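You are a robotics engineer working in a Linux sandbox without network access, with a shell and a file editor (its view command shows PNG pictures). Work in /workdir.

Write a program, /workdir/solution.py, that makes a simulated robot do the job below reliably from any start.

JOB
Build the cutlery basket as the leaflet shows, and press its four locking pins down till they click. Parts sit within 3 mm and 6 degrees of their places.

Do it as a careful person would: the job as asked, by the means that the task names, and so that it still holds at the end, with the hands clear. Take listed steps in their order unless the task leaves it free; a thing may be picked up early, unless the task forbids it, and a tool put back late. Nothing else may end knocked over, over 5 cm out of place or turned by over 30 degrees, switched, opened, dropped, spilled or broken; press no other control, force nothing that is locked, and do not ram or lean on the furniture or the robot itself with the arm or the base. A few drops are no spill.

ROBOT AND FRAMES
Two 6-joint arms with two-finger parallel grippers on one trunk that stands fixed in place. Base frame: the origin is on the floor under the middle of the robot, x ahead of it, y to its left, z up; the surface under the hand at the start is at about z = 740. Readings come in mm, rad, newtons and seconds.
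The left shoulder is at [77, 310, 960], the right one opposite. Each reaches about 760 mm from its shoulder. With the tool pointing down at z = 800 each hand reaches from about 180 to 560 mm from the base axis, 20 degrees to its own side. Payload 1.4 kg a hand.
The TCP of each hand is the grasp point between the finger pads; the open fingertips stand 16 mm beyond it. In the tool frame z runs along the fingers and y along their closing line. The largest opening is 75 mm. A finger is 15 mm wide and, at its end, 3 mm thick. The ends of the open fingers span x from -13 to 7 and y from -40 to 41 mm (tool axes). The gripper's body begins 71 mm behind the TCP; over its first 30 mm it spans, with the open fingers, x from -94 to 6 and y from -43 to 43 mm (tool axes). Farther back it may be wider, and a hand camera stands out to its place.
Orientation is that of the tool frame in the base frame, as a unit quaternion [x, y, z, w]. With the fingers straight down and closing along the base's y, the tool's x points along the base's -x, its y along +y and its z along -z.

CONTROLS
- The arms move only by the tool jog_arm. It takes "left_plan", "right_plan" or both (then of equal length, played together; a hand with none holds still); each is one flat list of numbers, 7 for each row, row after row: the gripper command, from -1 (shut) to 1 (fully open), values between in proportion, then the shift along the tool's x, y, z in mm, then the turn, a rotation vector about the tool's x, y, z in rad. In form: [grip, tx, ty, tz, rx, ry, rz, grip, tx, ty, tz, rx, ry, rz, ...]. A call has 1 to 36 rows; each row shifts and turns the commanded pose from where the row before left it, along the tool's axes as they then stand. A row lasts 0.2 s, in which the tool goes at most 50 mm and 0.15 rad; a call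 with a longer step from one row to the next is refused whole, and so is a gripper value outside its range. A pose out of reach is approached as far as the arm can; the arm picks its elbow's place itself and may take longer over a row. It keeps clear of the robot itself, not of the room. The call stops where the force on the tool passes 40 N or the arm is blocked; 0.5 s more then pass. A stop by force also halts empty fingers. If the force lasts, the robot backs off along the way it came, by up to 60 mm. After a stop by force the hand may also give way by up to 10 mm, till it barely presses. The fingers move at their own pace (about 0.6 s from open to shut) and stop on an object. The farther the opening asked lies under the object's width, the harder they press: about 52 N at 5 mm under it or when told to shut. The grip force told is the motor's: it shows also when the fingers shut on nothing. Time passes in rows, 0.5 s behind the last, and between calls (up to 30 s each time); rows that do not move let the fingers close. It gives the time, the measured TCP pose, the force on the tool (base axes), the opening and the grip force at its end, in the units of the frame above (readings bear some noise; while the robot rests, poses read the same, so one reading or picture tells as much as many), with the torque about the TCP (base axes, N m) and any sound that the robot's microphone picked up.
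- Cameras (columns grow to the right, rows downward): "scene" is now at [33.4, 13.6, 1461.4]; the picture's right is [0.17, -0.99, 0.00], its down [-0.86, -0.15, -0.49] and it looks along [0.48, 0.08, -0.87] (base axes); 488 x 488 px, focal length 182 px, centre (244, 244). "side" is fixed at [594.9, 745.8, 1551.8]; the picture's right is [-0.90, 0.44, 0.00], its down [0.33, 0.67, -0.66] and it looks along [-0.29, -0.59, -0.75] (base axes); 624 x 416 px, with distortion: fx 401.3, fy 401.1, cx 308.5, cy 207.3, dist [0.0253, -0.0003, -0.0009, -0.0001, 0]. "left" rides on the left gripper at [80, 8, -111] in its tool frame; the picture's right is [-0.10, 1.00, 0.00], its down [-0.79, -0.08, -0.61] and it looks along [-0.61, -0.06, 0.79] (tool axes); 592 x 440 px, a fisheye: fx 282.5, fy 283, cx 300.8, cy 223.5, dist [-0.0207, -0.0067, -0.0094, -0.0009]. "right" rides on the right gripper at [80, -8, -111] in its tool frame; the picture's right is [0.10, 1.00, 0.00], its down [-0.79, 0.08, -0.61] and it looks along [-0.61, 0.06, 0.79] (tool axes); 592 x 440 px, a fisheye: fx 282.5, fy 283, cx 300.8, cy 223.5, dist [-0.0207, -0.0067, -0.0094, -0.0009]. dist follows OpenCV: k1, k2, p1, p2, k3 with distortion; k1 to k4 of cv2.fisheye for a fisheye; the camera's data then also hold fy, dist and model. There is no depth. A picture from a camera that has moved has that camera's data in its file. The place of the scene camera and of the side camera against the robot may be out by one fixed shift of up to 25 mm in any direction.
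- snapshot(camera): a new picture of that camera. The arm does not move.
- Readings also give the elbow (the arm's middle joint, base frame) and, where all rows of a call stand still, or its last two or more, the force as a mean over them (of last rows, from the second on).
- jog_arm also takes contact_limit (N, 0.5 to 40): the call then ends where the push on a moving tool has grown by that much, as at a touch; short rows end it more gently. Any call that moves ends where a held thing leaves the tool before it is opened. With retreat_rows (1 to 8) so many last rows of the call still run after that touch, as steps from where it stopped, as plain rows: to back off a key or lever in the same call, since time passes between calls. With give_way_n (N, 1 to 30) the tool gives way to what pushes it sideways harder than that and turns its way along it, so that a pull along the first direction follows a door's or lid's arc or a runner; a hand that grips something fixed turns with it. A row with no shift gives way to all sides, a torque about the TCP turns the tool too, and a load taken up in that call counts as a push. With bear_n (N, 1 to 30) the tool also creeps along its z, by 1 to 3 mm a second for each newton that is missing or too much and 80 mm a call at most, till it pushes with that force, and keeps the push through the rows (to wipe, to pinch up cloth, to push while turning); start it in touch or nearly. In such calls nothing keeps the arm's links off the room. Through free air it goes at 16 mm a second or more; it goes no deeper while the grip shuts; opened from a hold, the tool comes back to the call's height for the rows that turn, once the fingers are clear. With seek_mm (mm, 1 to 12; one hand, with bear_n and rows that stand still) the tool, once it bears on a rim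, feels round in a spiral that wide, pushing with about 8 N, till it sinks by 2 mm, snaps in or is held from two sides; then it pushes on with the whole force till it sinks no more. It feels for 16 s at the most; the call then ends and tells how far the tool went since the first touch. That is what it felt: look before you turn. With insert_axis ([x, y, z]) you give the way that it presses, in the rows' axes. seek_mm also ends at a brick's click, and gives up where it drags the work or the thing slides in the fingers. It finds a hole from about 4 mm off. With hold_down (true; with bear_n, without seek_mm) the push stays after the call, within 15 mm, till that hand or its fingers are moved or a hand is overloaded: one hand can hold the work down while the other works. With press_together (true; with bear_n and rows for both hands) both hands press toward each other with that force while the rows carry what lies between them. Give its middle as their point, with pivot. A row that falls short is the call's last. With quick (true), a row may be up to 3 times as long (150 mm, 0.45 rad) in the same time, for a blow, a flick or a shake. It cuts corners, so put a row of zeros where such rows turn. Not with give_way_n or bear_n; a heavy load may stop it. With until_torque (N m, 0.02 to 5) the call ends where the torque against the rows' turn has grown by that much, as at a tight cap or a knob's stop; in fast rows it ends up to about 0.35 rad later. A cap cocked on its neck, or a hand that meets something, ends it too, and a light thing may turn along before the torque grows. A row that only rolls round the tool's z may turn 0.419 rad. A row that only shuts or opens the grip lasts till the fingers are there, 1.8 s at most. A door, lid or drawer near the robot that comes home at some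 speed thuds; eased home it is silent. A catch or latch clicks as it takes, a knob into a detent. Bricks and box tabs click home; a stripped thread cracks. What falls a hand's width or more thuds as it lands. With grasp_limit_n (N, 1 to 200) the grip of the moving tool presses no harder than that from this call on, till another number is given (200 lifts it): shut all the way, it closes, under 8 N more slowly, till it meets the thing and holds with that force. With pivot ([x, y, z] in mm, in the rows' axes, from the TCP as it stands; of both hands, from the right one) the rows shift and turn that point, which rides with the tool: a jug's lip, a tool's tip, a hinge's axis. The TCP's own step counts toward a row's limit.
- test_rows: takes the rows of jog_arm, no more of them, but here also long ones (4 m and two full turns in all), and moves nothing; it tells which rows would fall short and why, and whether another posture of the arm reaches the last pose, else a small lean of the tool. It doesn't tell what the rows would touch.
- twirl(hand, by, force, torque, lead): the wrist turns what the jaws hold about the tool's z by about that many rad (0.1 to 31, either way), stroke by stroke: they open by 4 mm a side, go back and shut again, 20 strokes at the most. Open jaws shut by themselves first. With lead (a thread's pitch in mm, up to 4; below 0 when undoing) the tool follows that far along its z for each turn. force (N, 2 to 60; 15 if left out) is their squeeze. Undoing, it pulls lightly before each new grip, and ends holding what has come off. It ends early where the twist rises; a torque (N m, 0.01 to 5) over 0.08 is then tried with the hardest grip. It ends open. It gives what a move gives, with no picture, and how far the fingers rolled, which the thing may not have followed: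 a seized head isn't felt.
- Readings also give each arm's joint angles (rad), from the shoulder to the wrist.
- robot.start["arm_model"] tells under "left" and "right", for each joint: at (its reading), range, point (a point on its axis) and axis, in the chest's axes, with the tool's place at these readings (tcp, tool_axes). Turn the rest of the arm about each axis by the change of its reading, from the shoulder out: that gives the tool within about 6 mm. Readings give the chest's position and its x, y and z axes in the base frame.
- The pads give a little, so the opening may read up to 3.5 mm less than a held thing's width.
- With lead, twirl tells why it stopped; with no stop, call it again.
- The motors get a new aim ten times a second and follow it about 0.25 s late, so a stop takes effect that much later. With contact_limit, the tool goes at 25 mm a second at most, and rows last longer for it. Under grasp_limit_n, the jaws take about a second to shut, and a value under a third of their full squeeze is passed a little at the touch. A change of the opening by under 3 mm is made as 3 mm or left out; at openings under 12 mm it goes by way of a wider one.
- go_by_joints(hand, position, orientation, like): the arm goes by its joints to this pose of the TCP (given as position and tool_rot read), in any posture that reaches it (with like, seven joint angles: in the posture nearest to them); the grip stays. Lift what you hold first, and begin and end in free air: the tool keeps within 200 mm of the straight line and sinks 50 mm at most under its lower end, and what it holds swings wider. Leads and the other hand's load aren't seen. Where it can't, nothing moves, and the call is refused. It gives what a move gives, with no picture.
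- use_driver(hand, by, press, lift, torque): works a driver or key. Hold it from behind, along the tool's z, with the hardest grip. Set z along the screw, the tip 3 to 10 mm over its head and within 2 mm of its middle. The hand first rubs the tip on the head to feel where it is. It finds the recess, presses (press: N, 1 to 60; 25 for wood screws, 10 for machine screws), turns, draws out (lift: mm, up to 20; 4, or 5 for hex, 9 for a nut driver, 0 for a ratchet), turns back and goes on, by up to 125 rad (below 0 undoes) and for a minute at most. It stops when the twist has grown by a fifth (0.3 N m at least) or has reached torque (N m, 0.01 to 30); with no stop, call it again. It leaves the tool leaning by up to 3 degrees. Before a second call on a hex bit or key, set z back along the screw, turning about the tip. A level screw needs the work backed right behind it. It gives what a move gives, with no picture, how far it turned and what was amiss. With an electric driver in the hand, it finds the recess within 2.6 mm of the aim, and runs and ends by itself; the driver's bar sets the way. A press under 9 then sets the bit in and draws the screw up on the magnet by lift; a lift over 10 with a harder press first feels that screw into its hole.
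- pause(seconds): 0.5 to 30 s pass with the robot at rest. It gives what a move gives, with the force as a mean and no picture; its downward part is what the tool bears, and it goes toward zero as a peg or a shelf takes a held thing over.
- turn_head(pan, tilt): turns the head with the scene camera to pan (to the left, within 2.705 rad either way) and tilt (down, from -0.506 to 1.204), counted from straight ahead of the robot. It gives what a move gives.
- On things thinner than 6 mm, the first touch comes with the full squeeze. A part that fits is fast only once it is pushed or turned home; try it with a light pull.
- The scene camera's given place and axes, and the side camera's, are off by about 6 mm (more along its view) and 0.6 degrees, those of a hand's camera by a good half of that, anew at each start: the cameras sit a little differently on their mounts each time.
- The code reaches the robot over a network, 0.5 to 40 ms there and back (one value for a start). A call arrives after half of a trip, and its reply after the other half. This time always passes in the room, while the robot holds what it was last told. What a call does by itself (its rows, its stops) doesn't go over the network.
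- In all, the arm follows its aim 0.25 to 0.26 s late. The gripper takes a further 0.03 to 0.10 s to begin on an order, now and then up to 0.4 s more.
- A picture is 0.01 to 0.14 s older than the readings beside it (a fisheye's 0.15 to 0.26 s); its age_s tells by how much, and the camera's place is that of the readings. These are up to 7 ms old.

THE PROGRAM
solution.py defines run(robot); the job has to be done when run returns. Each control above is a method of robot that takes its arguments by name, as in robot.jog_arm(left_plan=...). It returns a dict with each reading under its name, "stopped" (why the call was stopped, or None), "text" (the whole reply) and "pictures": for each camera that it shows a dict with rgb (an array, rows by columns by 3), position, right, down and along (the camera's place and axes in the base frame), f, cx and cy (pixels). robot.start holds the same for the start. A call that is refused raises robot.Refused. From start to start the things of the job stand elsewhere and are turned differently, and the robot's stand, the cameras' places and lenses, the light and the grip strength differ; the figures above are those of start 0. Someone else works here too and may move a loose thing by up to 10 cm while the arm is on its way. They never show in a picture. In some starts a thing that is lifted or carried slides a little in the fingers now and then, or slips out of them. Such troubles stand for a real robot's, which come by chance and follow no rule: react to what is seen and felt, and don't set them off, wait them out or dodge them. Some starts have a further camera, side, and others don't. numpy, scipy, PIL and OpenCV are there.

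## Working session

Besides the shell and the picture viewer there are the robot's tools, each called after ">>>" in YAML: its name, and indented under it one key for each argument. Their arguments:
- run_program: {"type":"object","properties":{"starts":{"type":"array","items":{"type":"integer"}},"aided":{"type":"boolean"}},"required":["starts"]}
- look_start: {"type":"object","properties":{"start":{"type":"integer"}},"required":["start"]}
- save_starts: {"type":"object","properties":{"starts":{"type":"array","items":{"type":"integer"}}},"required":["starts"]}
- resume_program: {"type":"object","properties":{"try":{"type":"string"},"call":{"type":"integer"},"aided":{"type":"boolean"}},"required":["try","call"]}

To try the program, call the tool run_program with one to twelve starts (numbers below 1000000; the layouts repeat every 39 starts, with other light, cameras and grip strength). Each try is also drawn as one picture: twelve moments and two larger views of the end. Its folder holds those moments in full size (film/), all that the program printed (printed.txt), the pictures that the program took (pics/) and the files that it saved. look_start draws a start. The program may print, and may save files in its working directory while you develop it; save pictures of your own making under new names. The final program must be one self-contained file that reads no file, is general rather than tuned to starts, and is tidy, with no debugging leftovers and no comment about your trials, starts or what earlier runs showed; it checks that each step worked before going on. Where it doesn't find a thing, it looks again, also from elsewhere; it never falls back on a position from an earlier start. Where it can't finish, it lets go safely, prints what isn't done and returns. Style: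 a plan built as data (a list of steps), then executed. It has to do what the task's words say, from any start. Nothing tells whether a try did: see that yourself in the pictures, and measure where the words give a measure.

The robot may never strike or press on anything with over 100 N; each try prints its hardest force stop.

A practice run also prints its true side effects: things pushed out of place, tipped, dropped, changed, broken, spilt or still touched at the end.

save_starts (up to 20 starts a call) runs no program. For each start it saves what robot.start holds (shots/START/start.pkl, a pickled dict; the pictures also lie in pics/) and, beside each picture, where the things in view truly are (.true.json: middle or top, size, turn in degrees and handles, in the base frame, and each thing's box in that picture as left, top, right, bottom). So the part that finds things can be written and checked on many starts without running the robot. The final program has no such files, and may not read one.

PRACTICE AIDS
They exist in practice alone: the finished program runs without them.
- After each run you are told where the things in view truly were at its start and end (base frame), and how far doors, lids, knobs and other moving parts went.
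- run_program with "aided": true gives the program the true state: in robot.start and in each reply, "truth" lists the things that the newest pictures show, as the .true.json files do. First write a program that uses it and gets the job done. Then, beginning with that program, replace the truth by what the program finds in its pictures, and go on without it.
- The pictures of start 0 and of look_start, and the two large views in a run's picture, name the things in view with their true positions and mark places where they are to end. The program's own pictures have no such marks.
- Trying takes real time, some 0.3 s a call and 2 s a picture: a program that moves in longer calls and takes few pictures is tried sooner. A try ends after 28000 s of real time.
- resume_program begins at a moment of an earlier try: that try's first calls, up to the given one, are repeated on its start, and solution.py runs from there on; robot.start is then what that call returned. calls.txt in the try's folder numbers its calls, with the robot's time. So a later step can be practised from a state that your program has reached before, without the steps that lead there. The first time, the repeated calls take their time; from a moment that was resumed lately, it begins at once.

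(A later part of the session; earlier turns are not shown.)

View /tmp/m2.png

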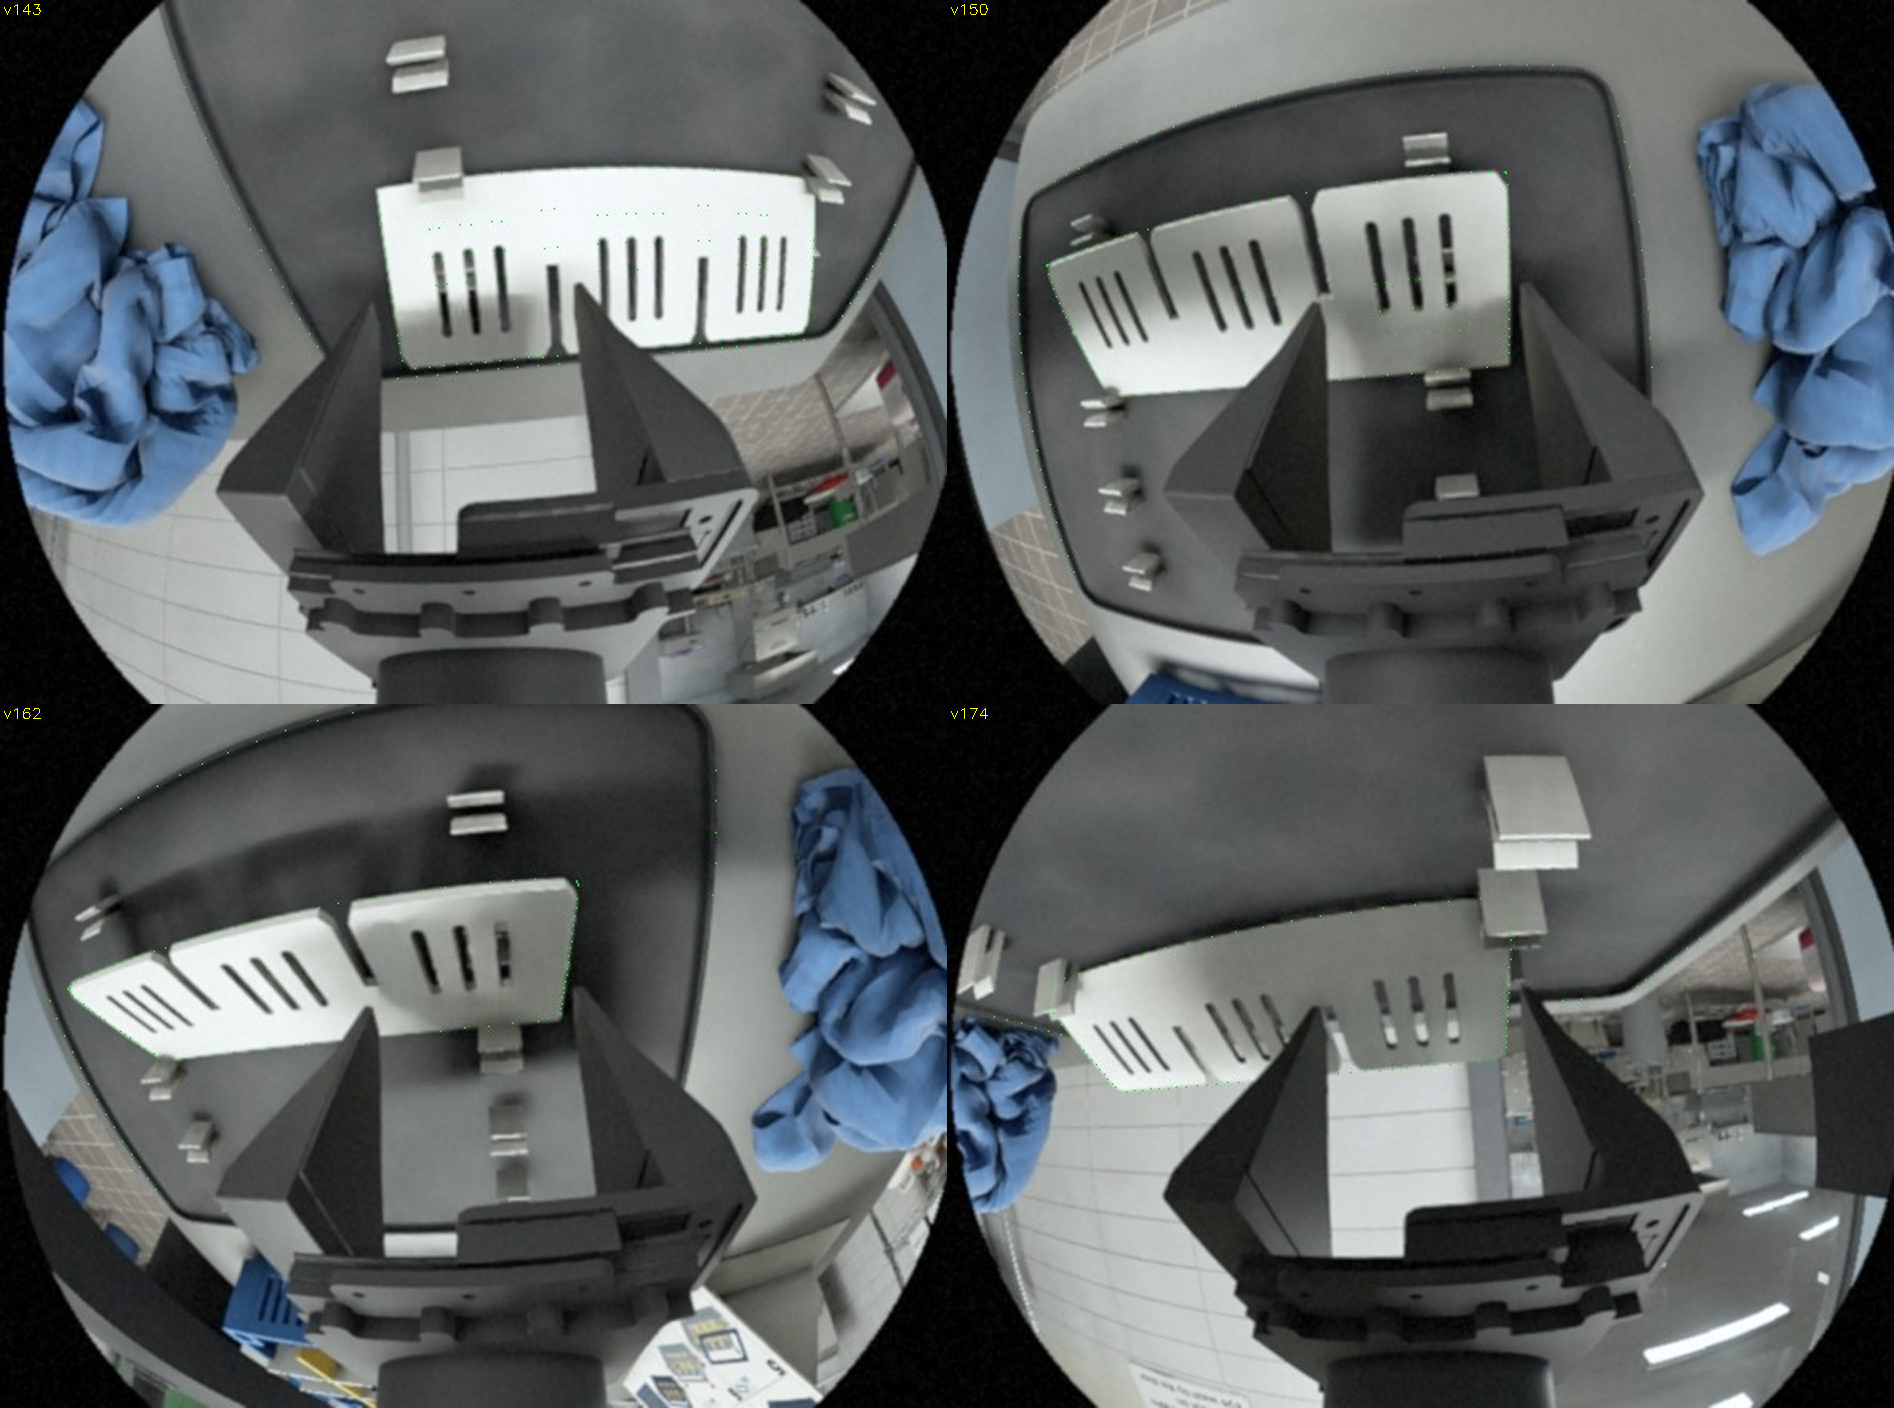

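```bash
cd /workdir; cat dev/ds.py; cat src/c_view.py | sed -n 1,205p; sed -n '1,/^def try_shape/p' src/e_find.py
```

```text
import sys,glob,pickle,time,json
sys.path.insert(0,'/workdir/dev')
import sol
from sol import *
from mont import mont
np.set_printoptions(precision=2,suppress=True,linewidth=200)
def truth_of(s):
    tr={}
    out=[]
    for f in sorted(glob.glob(f'/workdir/shots/{s}/pics/*.true.json')):
        for t in json.load(open(f))['things']:
            k=(t['name'],tuple(t['centre']))
            if k not in tr: tr[k]=t
    return list(tr.values())
def tpose(t):
    n=t['name']; c=np.array(t['centre']); y=np.radians(t['yaw'])
    if n=='cutlery basket': return 'basket',at(c[0],c[1],740,y)
    if n=='top rail': return 'rail',at(c[0],c[1],744,y)
    if 'divider' in n and 'tray' not in n: return n,at(c[0],c[1],744,y)
    if 'tray' in n: return n,at(c[0],c[1],740,y+np.pi/2)
    if n=='locking pin': return 'pin',at(c[0],c[1],c[2]-49)
    if n=='corner post': return 'post',at(*c)
    return None,None
def draw(view,w,things=None,scale=1,gamma=.7):
    im=cv2.resize((255*(np.clip(view.rgb[...,::-1],0,255)/255)**gamma).astype('u1'),None,fx=scale,fy=scale,interpolation=cv2.INTER_CUBIC)
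    for t in things or w.things:
        px=view.outline(t.shape,t.pose,w.solids([t]),view.free)[0]
        col=(0,255,0) if t.fit and t.fit.used else (255,0,255)
        for p in px: 
            x,y=int((p[0]+.5)*scale),int((p[1]+.5)*scale); im[y:y+1+(scale>1),x:x+1+(scale>1)]=col
    return im
STARTS=[1,2,4,5,6,9,10,12,18,24,28,34]
def load(s):
    L,tr=pickle.load(open(f'/workdir/runs/006_start{s}/log.pkl','rb'))
    st=dict(L[0][3]); st['pictures']={}
    w=World()
    hands={}
    for side in ('right','left'):
        l=[l for l in L if l[1]==side][0]; st=dict(l[3]); st['pictures']=l[2]['pictures']
        hands[side]=Hand(side,w,st)
    return L[1:],w,hands
def views(s):
    L,_=pickle.load(open(f'/workdir/runs/006_start{s}/log.pkl','rb')); V,T=pickle.load(open('/workdir/dev/views.pkl','rb'))[s]; out=[]
    for l,(p,f) in zip(L[1:],V):
        v=View(l[2]['pictures'][l[1]]); v.pose=p; v.free=np.unpackbits(f).reshape(440,592).astype('f4'); v.side=l[1]; v.raw=l[2]['pictures'][l[1]]['rgb']; out.append(v)
    return out,T
S2=[7,9,14,16,19,20,23,26,30,32,36,37]
def load2(s):
    L,st=pickle.load(open(f'/workdir/runs/012_start{s}/log.pkl','rb')); w=World()
    return L,w,{k:Hand(k,w,st) for k in ('right','left')}
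def views2(s):
    L,_=pickle.load(open(f'/workdir/runs/012_start{s}/log.pkl','rb')); V,T=pickle.load(open('/workdir/dev/views2.pkl','rb'))[s]; out=[]
    for l,(p,f) in zip(L,V):
        v=View(l[2]); v.pose=p; v.free=np.unpackbits(f).reshape(440,592).astype('f4'); v.side=l[0]; v.raw=l[2]['rgb']; out.append(v)
    tr=truth_of(s); rail=[tpose(t)[1] for t in tr if t['name']=='top rail'][0]; C=[p for k,p in T if k=='rail'][0]@inverse(rail)
    posts=[(apply(C,t['centre']),t['tilt']) for t in tr if t['name']=='corner post']
    return out,T,posts
# ---------------------------------------------------------------- pictures

def nudged(pose, step):
    return pose @ frame(rot(step[3:]), step[:3])


def root_of(cov):
    values, vectors = np.linalg.eigh(cov)
    return vectors * np.sqrt(np.maximum(values, 1e-14))


def tint(rgb, colour):
    """How much pixels have of a colour."""
    red, green, blue = rgb[..., 0], rgb[..., 1], rgb[..., 2]
    if colour == BLUE:
        return blue - red
    if colour == YELLOW:
        return (red + green) / 2 - blue
    if colour == RED:
        return red - green
    return rgb.min(-1) if colour == WHITE else -rgb.max(-1)


class Solids:
    """Boxes and cylinders, each with its pose."""

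    def __init__(self, placed):
        placed = [(shape.solids, pose) for shape, pose in placed]
        self.rows = np.vstack([np.zeros((0, 8))] + [rows for rows, _ in placed])
        self.axes = np.vstack([np.zeros((0, 3, 3))] + [np.tile(pose[:3, :3], (len(rows), 1, 1)) for rows, pose in placed])
        self.centres = np.vstack([np.zeros((0, 3))] + [apply(pose, rows[:, :3]) for rows, pose in placed])
        self.halves, self.round = self.rows[:, 3:6], self.rows[:, 6] > 0

    def near(self, place, reach):
        """Those of the solids that come so near to a place."""
        some, keep = Solids([]), norm(np.maximum(abs(self._local(place)) - self.halves, 0)) < reach
        vars(some).update({name: values[keep] for name, values in vars(self).items()})
        return some

    def _local(self, points):
        flat = points.reshape(-1, 3) @ self.axes.transpose(1, 0, 2).reshape(3, -1)
        return flat.reshape(points.shape[:-1] + self.centres.shape) - np.einsum("si,sij->sj", self.centres, self.axes)

    def hide(self, eye, points, margin=0.0):
        """Which points lie behind a solid."""
        start = self._local(eye)
        way = self._local(points) - start + 1e-9
        halves = self.halves + margin
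        first, second = (-halves - start) / way, (halves - start) / way
        enter, leave = np.minimum(first, second).max(-1), np.maximum(first, second).min(-1)
        square = dot(way[..., :2], way[..., :2])
        middle = -dot(start[..., :2], way[..., :2]) / square
        spread = middle ** 2 - (dot(start[..., :2], start[..., :2]) - halves[:, 0] ** 2) / square
        spread = np.sign(spread) * np.sqrt(abs(spread))
        enter = np.where(self.round, np.maximum(enter, middle - spread), enter)
        leave = np.where(self.round, np.minimum(leave, middle + spread), leave)
        return ((enter < leave) & (leave > 0) & (enter < 1)).any(-1)

    def distance(self, points):
        """How far points are from the nearest solid."""
        x, y, z = np.moveaxis(abs(self._local(points)).astype(np.float32), -1, 0)
        a, b, c = self.halves.T.astype(np.float32)
        x, y, z = np.sqrt(x * x + self.round * y * y) - a, np.where(self.round, -a, y - b), z - c
        outside = np.sqrt(np.maximum(x, 0) ** 2 + np.maximum(y, 0) ** 2 + np.maximum(z, 0) ** 2)
        return (outside + np.minimum(np.maximum(np.maximum(x, y), z), 0)).min(-1, initial=1e3)


@dataclass
class Fit:
    """A shape fitted to a picture: the step from the guess, and what the edges tell of it."""
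    step: np.ndarray
    weight: np.ndarray
    pull: np.ndarray
    points: int = 0
    support: float = 0.0
    used: bool = False

    @property
    def leap(self):
        return norm(self.step[:3]) / 2 + 100 * norm(self.step[3:5])


def merit(fits):
    """How well some fits bear out a guess, from 0 to 1; a few edge points prove little."""
    return sum(fit.points * fit.support for fit in fits) / (20 + sum(fit.points for fit in fits))


class View:
    """A picture from a hand's fisheye camera."""
    STEP = 0.5

    def __init__(self, picture):
        self.rgb = cv2.GaussianBlur(np.asarray(picture["rgb"], np.float32), (0, 0), 0.6)
        self.focal = np.array([picture["f"], picture["fy"]])
        self.centre = np.array([picture["cx"], picture["cy"]])
        self.dist = picture["dist"]
        axes = rot(rotvec(np.transpose([picture["right"], picture["down"], picture["along"]])))
        self.pose = self.told_pose = frame(axes, picture["position"])
        self.hand, self.opening = None, 0.0
        rows, columns = np.indices(self.rgb.shape[:2])
        self.lens = (np.hypot(columns - self.centre[0], rows - self.centre[1]) < 277).astype(np.float32)
        self.lens[:2] = self.lens[-2:] = self.lens[:, :2] = self.lens[:, -2:] = 0
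        self.free = self.lens

    def project(self, points):
        """Pixels of points that are given in the camera's frame."""
        radius = np.hypot(points[..., 0], points[..., 1]) + 1e-9
        angle = np.minimum(np.arctan2(radius, points[..., 2]), 1.25)
        bent = angle * np.polyval([*self.dist[::-1], 1], angle * angle)
        return self.centre + self.focal * points[..., :2] * (bent / radius)[..., None]

    def pixels(self, points):
        return self.project(apply(inverse(self.pose), points))

    @staticmethod
    def sample(image, pixels):
        flat = pixels.reshape(-1, 2).astype(np.float32)
        padded = np.vstack([flat, np.zeros((-len(flat) % 256 or 256, 2), np.float32)]).reshape(-1, 256, 2)
        values = cv2.remap(image, padded, None, cv2.INTER_LINEAR)
        return values.reshape((-1,) + image.shape[2:])[:len(flat)].reshape(pixels.shape[:-1] + image.shape[2:])

    def outline(self, shape, pose, others, mask):
        """A shape's edge points in sight: pixel, normal, pixels per step of the pose, and their rows."""
        eye = self.pose[:3, 3]
        local = inverse(pose) @ self.pose
        rows = shape.outline(local[:3, 3])
        place, tangent, out = rows[:, :3], rows[:, 3:6], rows[:, 6:9]
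        sight = unit(local[:3, 3] - place)
        across = np.cross(sight, tangent)
        steep = norm(across) > 0.2
        across = unit(across) * np.sign(dot(across, out))[:, None]
        pixel, ahead, aside = (self.project(apply(inverse(local), p)) for p in (place, place + tangent / 4, place + across / 4))
        normal = unit((ahead - pixel)[:, ::-1] * [1, -1])
        gain = 4 * dot(aside - pixel, normal)
        normal *= np.sign(gain)[:, None]
        keep = steep & (self.sample(mask, pixel) > 0.99)
        probe = apply(pose, place + 0.4 * across + 1.5 * sight)
        keep[keep] = ~Solids([(shape, pose)]).hide(eye, probe[keep], -0.1)
        keep[keep] = ~others.hide(eye, probe[keep], 0.6)
        slopes = abs(gain)[:, None] * np.hstack([across, np.cross(place, across)])
        return pixel[keep], normal[keep], slopes[keep], rows[keep]

    def edges_near(self, pixel, normal, colours, reach, mask):
        """For each offset along the normals, the nearest edge of the right look and its strength."""
        offsets = np.arange(-reach - 2, reach + 2.1, self.STEP)
        places = pixel[:, None] + offsets[:, None] * normal[:, None]
        rgb = self.sample(self.rgb, places)
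        contrast = np.zeros((len(pixel), len(offsets) - 6))
        slope = np.zeros_like(contrast)
        for colour in np.unique(colours):
            mine = colours == colour
            line = rgb[mine]
            inside, outside = line[:, :-6], line[:, 6:]
            if colour in (GREY, STEEL):
                slope[mine] = norm(line[:, 2:-4] - line[:, 4:-2])
                plain = np.clip((0.42 - np.ptp(inside, axis=-1) / (inside.max(-1) + 20)) / 0.12, 0, 1)
                contrast[mine] = 2.4 * slope[mine] * plain / (np.maximum(inside, outside).mean(-1) + 25)
            else:
                amount = tint(line, colour)
                slope[mine] = amount[:, 2:-4] - amount[:, 4:-2]
                level = np.maximum(abs(amount[:, :-6]), abs(amount[:, 6:]))
                coloured = np.clip(amount[:, :-6] / (inside.max(-1) + 15) / 0.15 - 1, 0, 1) if colour < WHITE else 1
                contrast[mine] = 2 * slope[mine] * coloured / (level + 25)
        left, middle, right = slope[:, :-2], slope[:, 1:-1], slope[:, 2:]
        strength = np.clip((contrast[:, 1:-1] - 0.07) / 0.2, 0, 1)
        peak = (middle >= left) & (middle > right) & (strength > 0) & (self.sample(mask, places[:, 4:-4]) > 0.99)
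        place = offsets[4:-4] + self.STEP * (right - left) / (2 * np.maximum(2 * middle - left - right, 1e-6))
        index = np.arange(peak.shape[1])
        before = np.maximum.accumulate(np.where(peak, index, -999), axis=1)
        after = np.minimum.accumulate(np.where(peak, index, 999)[:, ::-1], axis=1)[:, ::-1]
        nearest = np.clip(np.where(index - before < after - index, before, after), 0, index[-1])
        return np.take_along_axis(place * peak, nearest, 1), np.take_along_axis(strength * peak, nearest, 1)

    def fit(self, shape, pose, cov, others, mask=None):
        """Fits a shape's edges, starting from a pose that is known as well as cov tells."""
        mask = self.free if mask is None else mask
        root, found, dice = root_of(cov), np.zeros(6), np.random.default_rng(0)
        for spread in (1.0, 0.25, 0.0):
            pixel, normal, slopes, rows = self.outline(shape, nudged(pose, root @ found), others, mask)
            if len(pixel) < 6:
                return Fit(np.zeros(6), np.zeros((6, 6)), np.zeros(6))
            gains = slopes @ root
            doubt = spread * np.percentile(norm(gains), 80)
            reach = int(np.clip(3 * doubt + 3, 3, 50))
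            places, strengths = self.edges_near(pixel, normal, rows[:, 9], reach, mask)
            tries = found + 1.3 * spread * dice.normal(size=(int(np.clip(10 * doubt, 1, 70)), 6))
            tries[0] = found
            products = (gains[:, :, None] * gains[:, None]).reshape(-1, 36)
            points = np.arange(len(pixel))
            worth = min(1.0, 60 / len(pixel))
            for blur in np.geomspace(max(1.2, 0.7 * doubt), 0.7, 9 if spread else 4):
                shifts = (tries - found) @ gains.T
                index = np.clip(np.rint((shifts + reach) / self.STEP).astype(int), 0, places.shape[1] - 1)
                edge = places[points, index]
                near = strengths[points, index] * np.exp(-0.5 * ((edge - shifts) / (1.3 * blur)) ** 2)
                weights = near * worth / blur ** 2
                pulls = (weights * (edge + gains @ found)) @ gains
                tries = np.linalg.solve((weights @ products).reshape(-1, 6, 6) + np.eye(6), pulls[..., None])[..., 0]
            best = np.argmax(worth * near.sum(1) - 0.4 * dot(tries, tries))
            guess, found = root @ found, tries[best]
        weights = weights[best]
        return Fit(root @ found, slopes.T @ (weights[:, None] * slopes), (weights * (edge[best] + slopes @ guess)) @ slopes,
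                   len(pixel), near[best].mean())


# ---------------------------------------------------------------- finding things

CARRIERS = ("basket", "rail tray", "divider tray")
CELL = 4.0
FIELD = np.stack(np.meshgrid(np.arange(60, 900, CELL), np.arange(-740, 700, CELL), [0.0], indexing="ij"), -1)[:, :, 0]


def coloured(view, colour):
    """1 where a picture has the colour, -1 where it hasn't, 0 where it can't tell."""
    top = view.rgb.max(-1)
    if colour == WHITE:
        share = (view.rgb.min(-1) > 0.62 * top) & (top > 0.6 * np.percentile(top[view.free > 0], 97))
    else:
        share = tint(view.rgb, colour) > {BLUE: 0.25, YELLOW: 0.38, RED: 0.45}[colour] * top + 5
    return (2 * cv2.morphologyEx(share.astype(np.float32), cv2.MORPH_CLOSE, np.ones((3, 3))) - 1) * view.free


def footprint(view, colour, heights):
    """A map of the table: where a picture shows the colour at all of these heights."""
    image = coloured(view, colour)
    return np.min([view.sample(image, view.pixels(FIELD + (TABLE + z) * Z)) for z in heights], 0)


def best_places(chart, template, yaws, most=3):
    """Where a template (a function of x and y) fits a map best."""
    span = np.arange(-48, 49) * CELL
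    u, v = np.meshgrid(span, span, indexing="ij")
    scores = []
    for yaw in yaws:
        kernel = template(u * np.cos(yaw) + v * np.sin(yaw), v * np.cos(yaw) - u * np.sin(yaw)).astype(np.float32)
        kernel /= 2 * np.where(kernel > 0, kernel[kernel > 0].sum(), -kernel[kernel < 0].sum())
        scores.append(cv2.filter2D(chart.astype(np.float32), -1, kernel, borderType=cv2.BORDER_CONSTANT))
    scores, places = np.array(scores), []
    for _ in range(most):
        k, i, j = np.unravel_index(scores.argmax(), scores.shape)
        places.append((scores[k, i, j], at(*FIELD[i, j, :2], TABLE, yaws[k])))
        scores[:, norm(FIELD - FIELD[i, j]) < 40] = -1
    return places


def band(half, inner, outer):
    """A template: an oblong's border of some width, with nothing just outside or inside of it."""
    def template(x, y):
        depth = np.minimum(half[0] - abs(x), half[1] - abs(y))
        return np.select([depth < -outer, depth < 0, depth < inner, depth < inner + outer], [0, -1, 1, -1])
    return template


def basket_guesses(view):
    chart, template = footprint(view, BLUE, (6, 35, 66)), band(BASKET_HALF, 110, 24)
    return [place for yaw in (0, 90) for place in best_places(chart, template, (yaw + np.arange(-45, 45, 3)) * DEG, 1)]


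def rail_guesses(view):
    chart = footprint(view, BLUE, (TRAY_FLOOR + RAIL_HIGH - 3,))
    places = best_places(chart, band(BASKET_HALF + 1, RAIL_BAR + 2, 14), np.arange(-90, 90, 2) * DEG, 2)
    return [(score, moved(pose, TRAY_FLOOR * Z)) for score, pose in places]


def divider_guesses(view):
    """The two yellow dividers stand side by side; the guess is for the one next to the tray's middle."""
    def template(x, y):
        off = np.minimum(abs(y), abs(y - CLIP_ROWS[0] + CLIP_ROWS[1]))
        return np.select([(off < 5) & (abs(x) < 130), (off < 35) & (abs(x) < 160) & ((off > 10) | (abs(x) > 138))], [1, -1])
    places = best_places(footprint(view, YELLOW, (30, 52, 74)), template, np.arange(-40, 40, 2) * DEG, 1)
    return [(score, moved(pose, TRAY_FLOOR * Z)) for score, pose in places]


def leaflet_guesses(view):
    """The sheet is brighter than what lies round it."""
    shape, light = SHAPES["leaflet"], np.log(view.rgb.min(-1) + 20)
    places = combos(np.arange(450, 850, 7), np.arange(-350, 250, 14), np.arange(-6, 7, 3) * DEG)
    poses = frame(rot(places[:, 2:] * Z) @ rot(LEAFLET_LEAN * Y), np.insert(places[:, :2], 2, TABLE + 7.5, axis=1))
    edges = shape.edges[::2]
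    inside, outside = (view.pixels(apply(poses, edges[:, :3] + way * edges[:, 9:12])) for way in (-5, 6))
    seen = view.sample(view.free, inside) * view.sample(view.free, outside)
    scores = (seen * np.clip(view.sample(light, inside) - view.sample(light, outside), -0.3, 0.3)).sum(1) / (0.3 * len(edges))
    return [(scores.max(), poses[scores.argmax()])]


GUESSES = {"basket": basket_guesses, "rail": rail_guesses, "long divider": divider_guesses, "leaflet": leaflet_guesses}


def discover(world, views, thing):
    """Puts a thing where the pictures show it best, and tells whether they do."""
    sigmas = doubts(16, 0.2, 0.0005, 0.05) if thing.kind != "leaflet" else np.array([14, 20, 8, 0.03, 0.02, 0.03])
    guesses = []
    for view in views:
        view.hand.recall(view)
        guesses += [(score, pose, view) for score, pose in GUESSES[thing.kind](view)]
    trials = []
    for score, pose, view in sorted(guesses, key=lambda guess: -guess[0])[:8]:
        world.put(thing, pose, sigmas)
        trials.append((score + world.backing([view], [thing]), pose, view))
    score, pose, view = max(trials, key=lambda trial: trial[0])
    world.put(thing, pose, sigmas)
    world.see(view, [thing])
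    return score > 0.93


def is_twin(shape, pose, known):
    """Whether a known thing of the same shape fills much of that room."""
    return (Solids([other for other in known if other[0] is shape]).distance(apply(pose, shape.balls()[:, :3])) < 4).mean() > 0.3


def sweep(world, views, thing, seat, reach):
    """Tries a thing at all depths of a seat, or at places round it, and tells whether it is found."""
    last, base, trials = thing.pose, thing.base, []
    sigmas = doubts(12, 0.2, 0.0005, 0.06) if thing.kind in CARRIERS else doubts(4 + reach / 12, 3, 0.05, 0.04)
    heights = [0] if reach else np.arange(-seat.proud, seat.depth + 1, 8)
    for shift in combos(*[np.arange(-reach, reach + 1, 26)] * 2, heights):
        if norm(shift[:2]) < reach + 15:
            world.put(thing, moved(seat.pose, shift), sigmas)
            for view in sorted(views, key=lambda view: norm(view.pixels(thing.place) - view.centre))[:1 if reach else 3]:
                view.hand.recall(view)
                fit = world.match_thing(view, thing, least=1)
                pose = nudged(thing.pose, fit.step)
                trials.append((merit([fit]) * (not is_twin(thing.shape, pose, world.placed([thing, *world.hands]))), pose))
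    scores = []
    for hint, pose in sorted(trials, key=lambda trial: -trial[0])[:4]:
        world.put(thing, pose, sigmas / 3)
        scores.append((hint and world.backing(views, [rider for rider in world.family(thing) if rider is thing or not rider.lost]), pose))
    score, pose = max(scores, key=lambda trial: trial[0])
    if score > 0.5:
        last, base = pose, seat.base if norm(pose[:2, 3] - seat.pose[:2, 3]) < 12 else None
    world.put(thing, last, sigmas / 3, base)
    return score > 0.5


def try_shape(views, shape, pose, sigmas, others):
```

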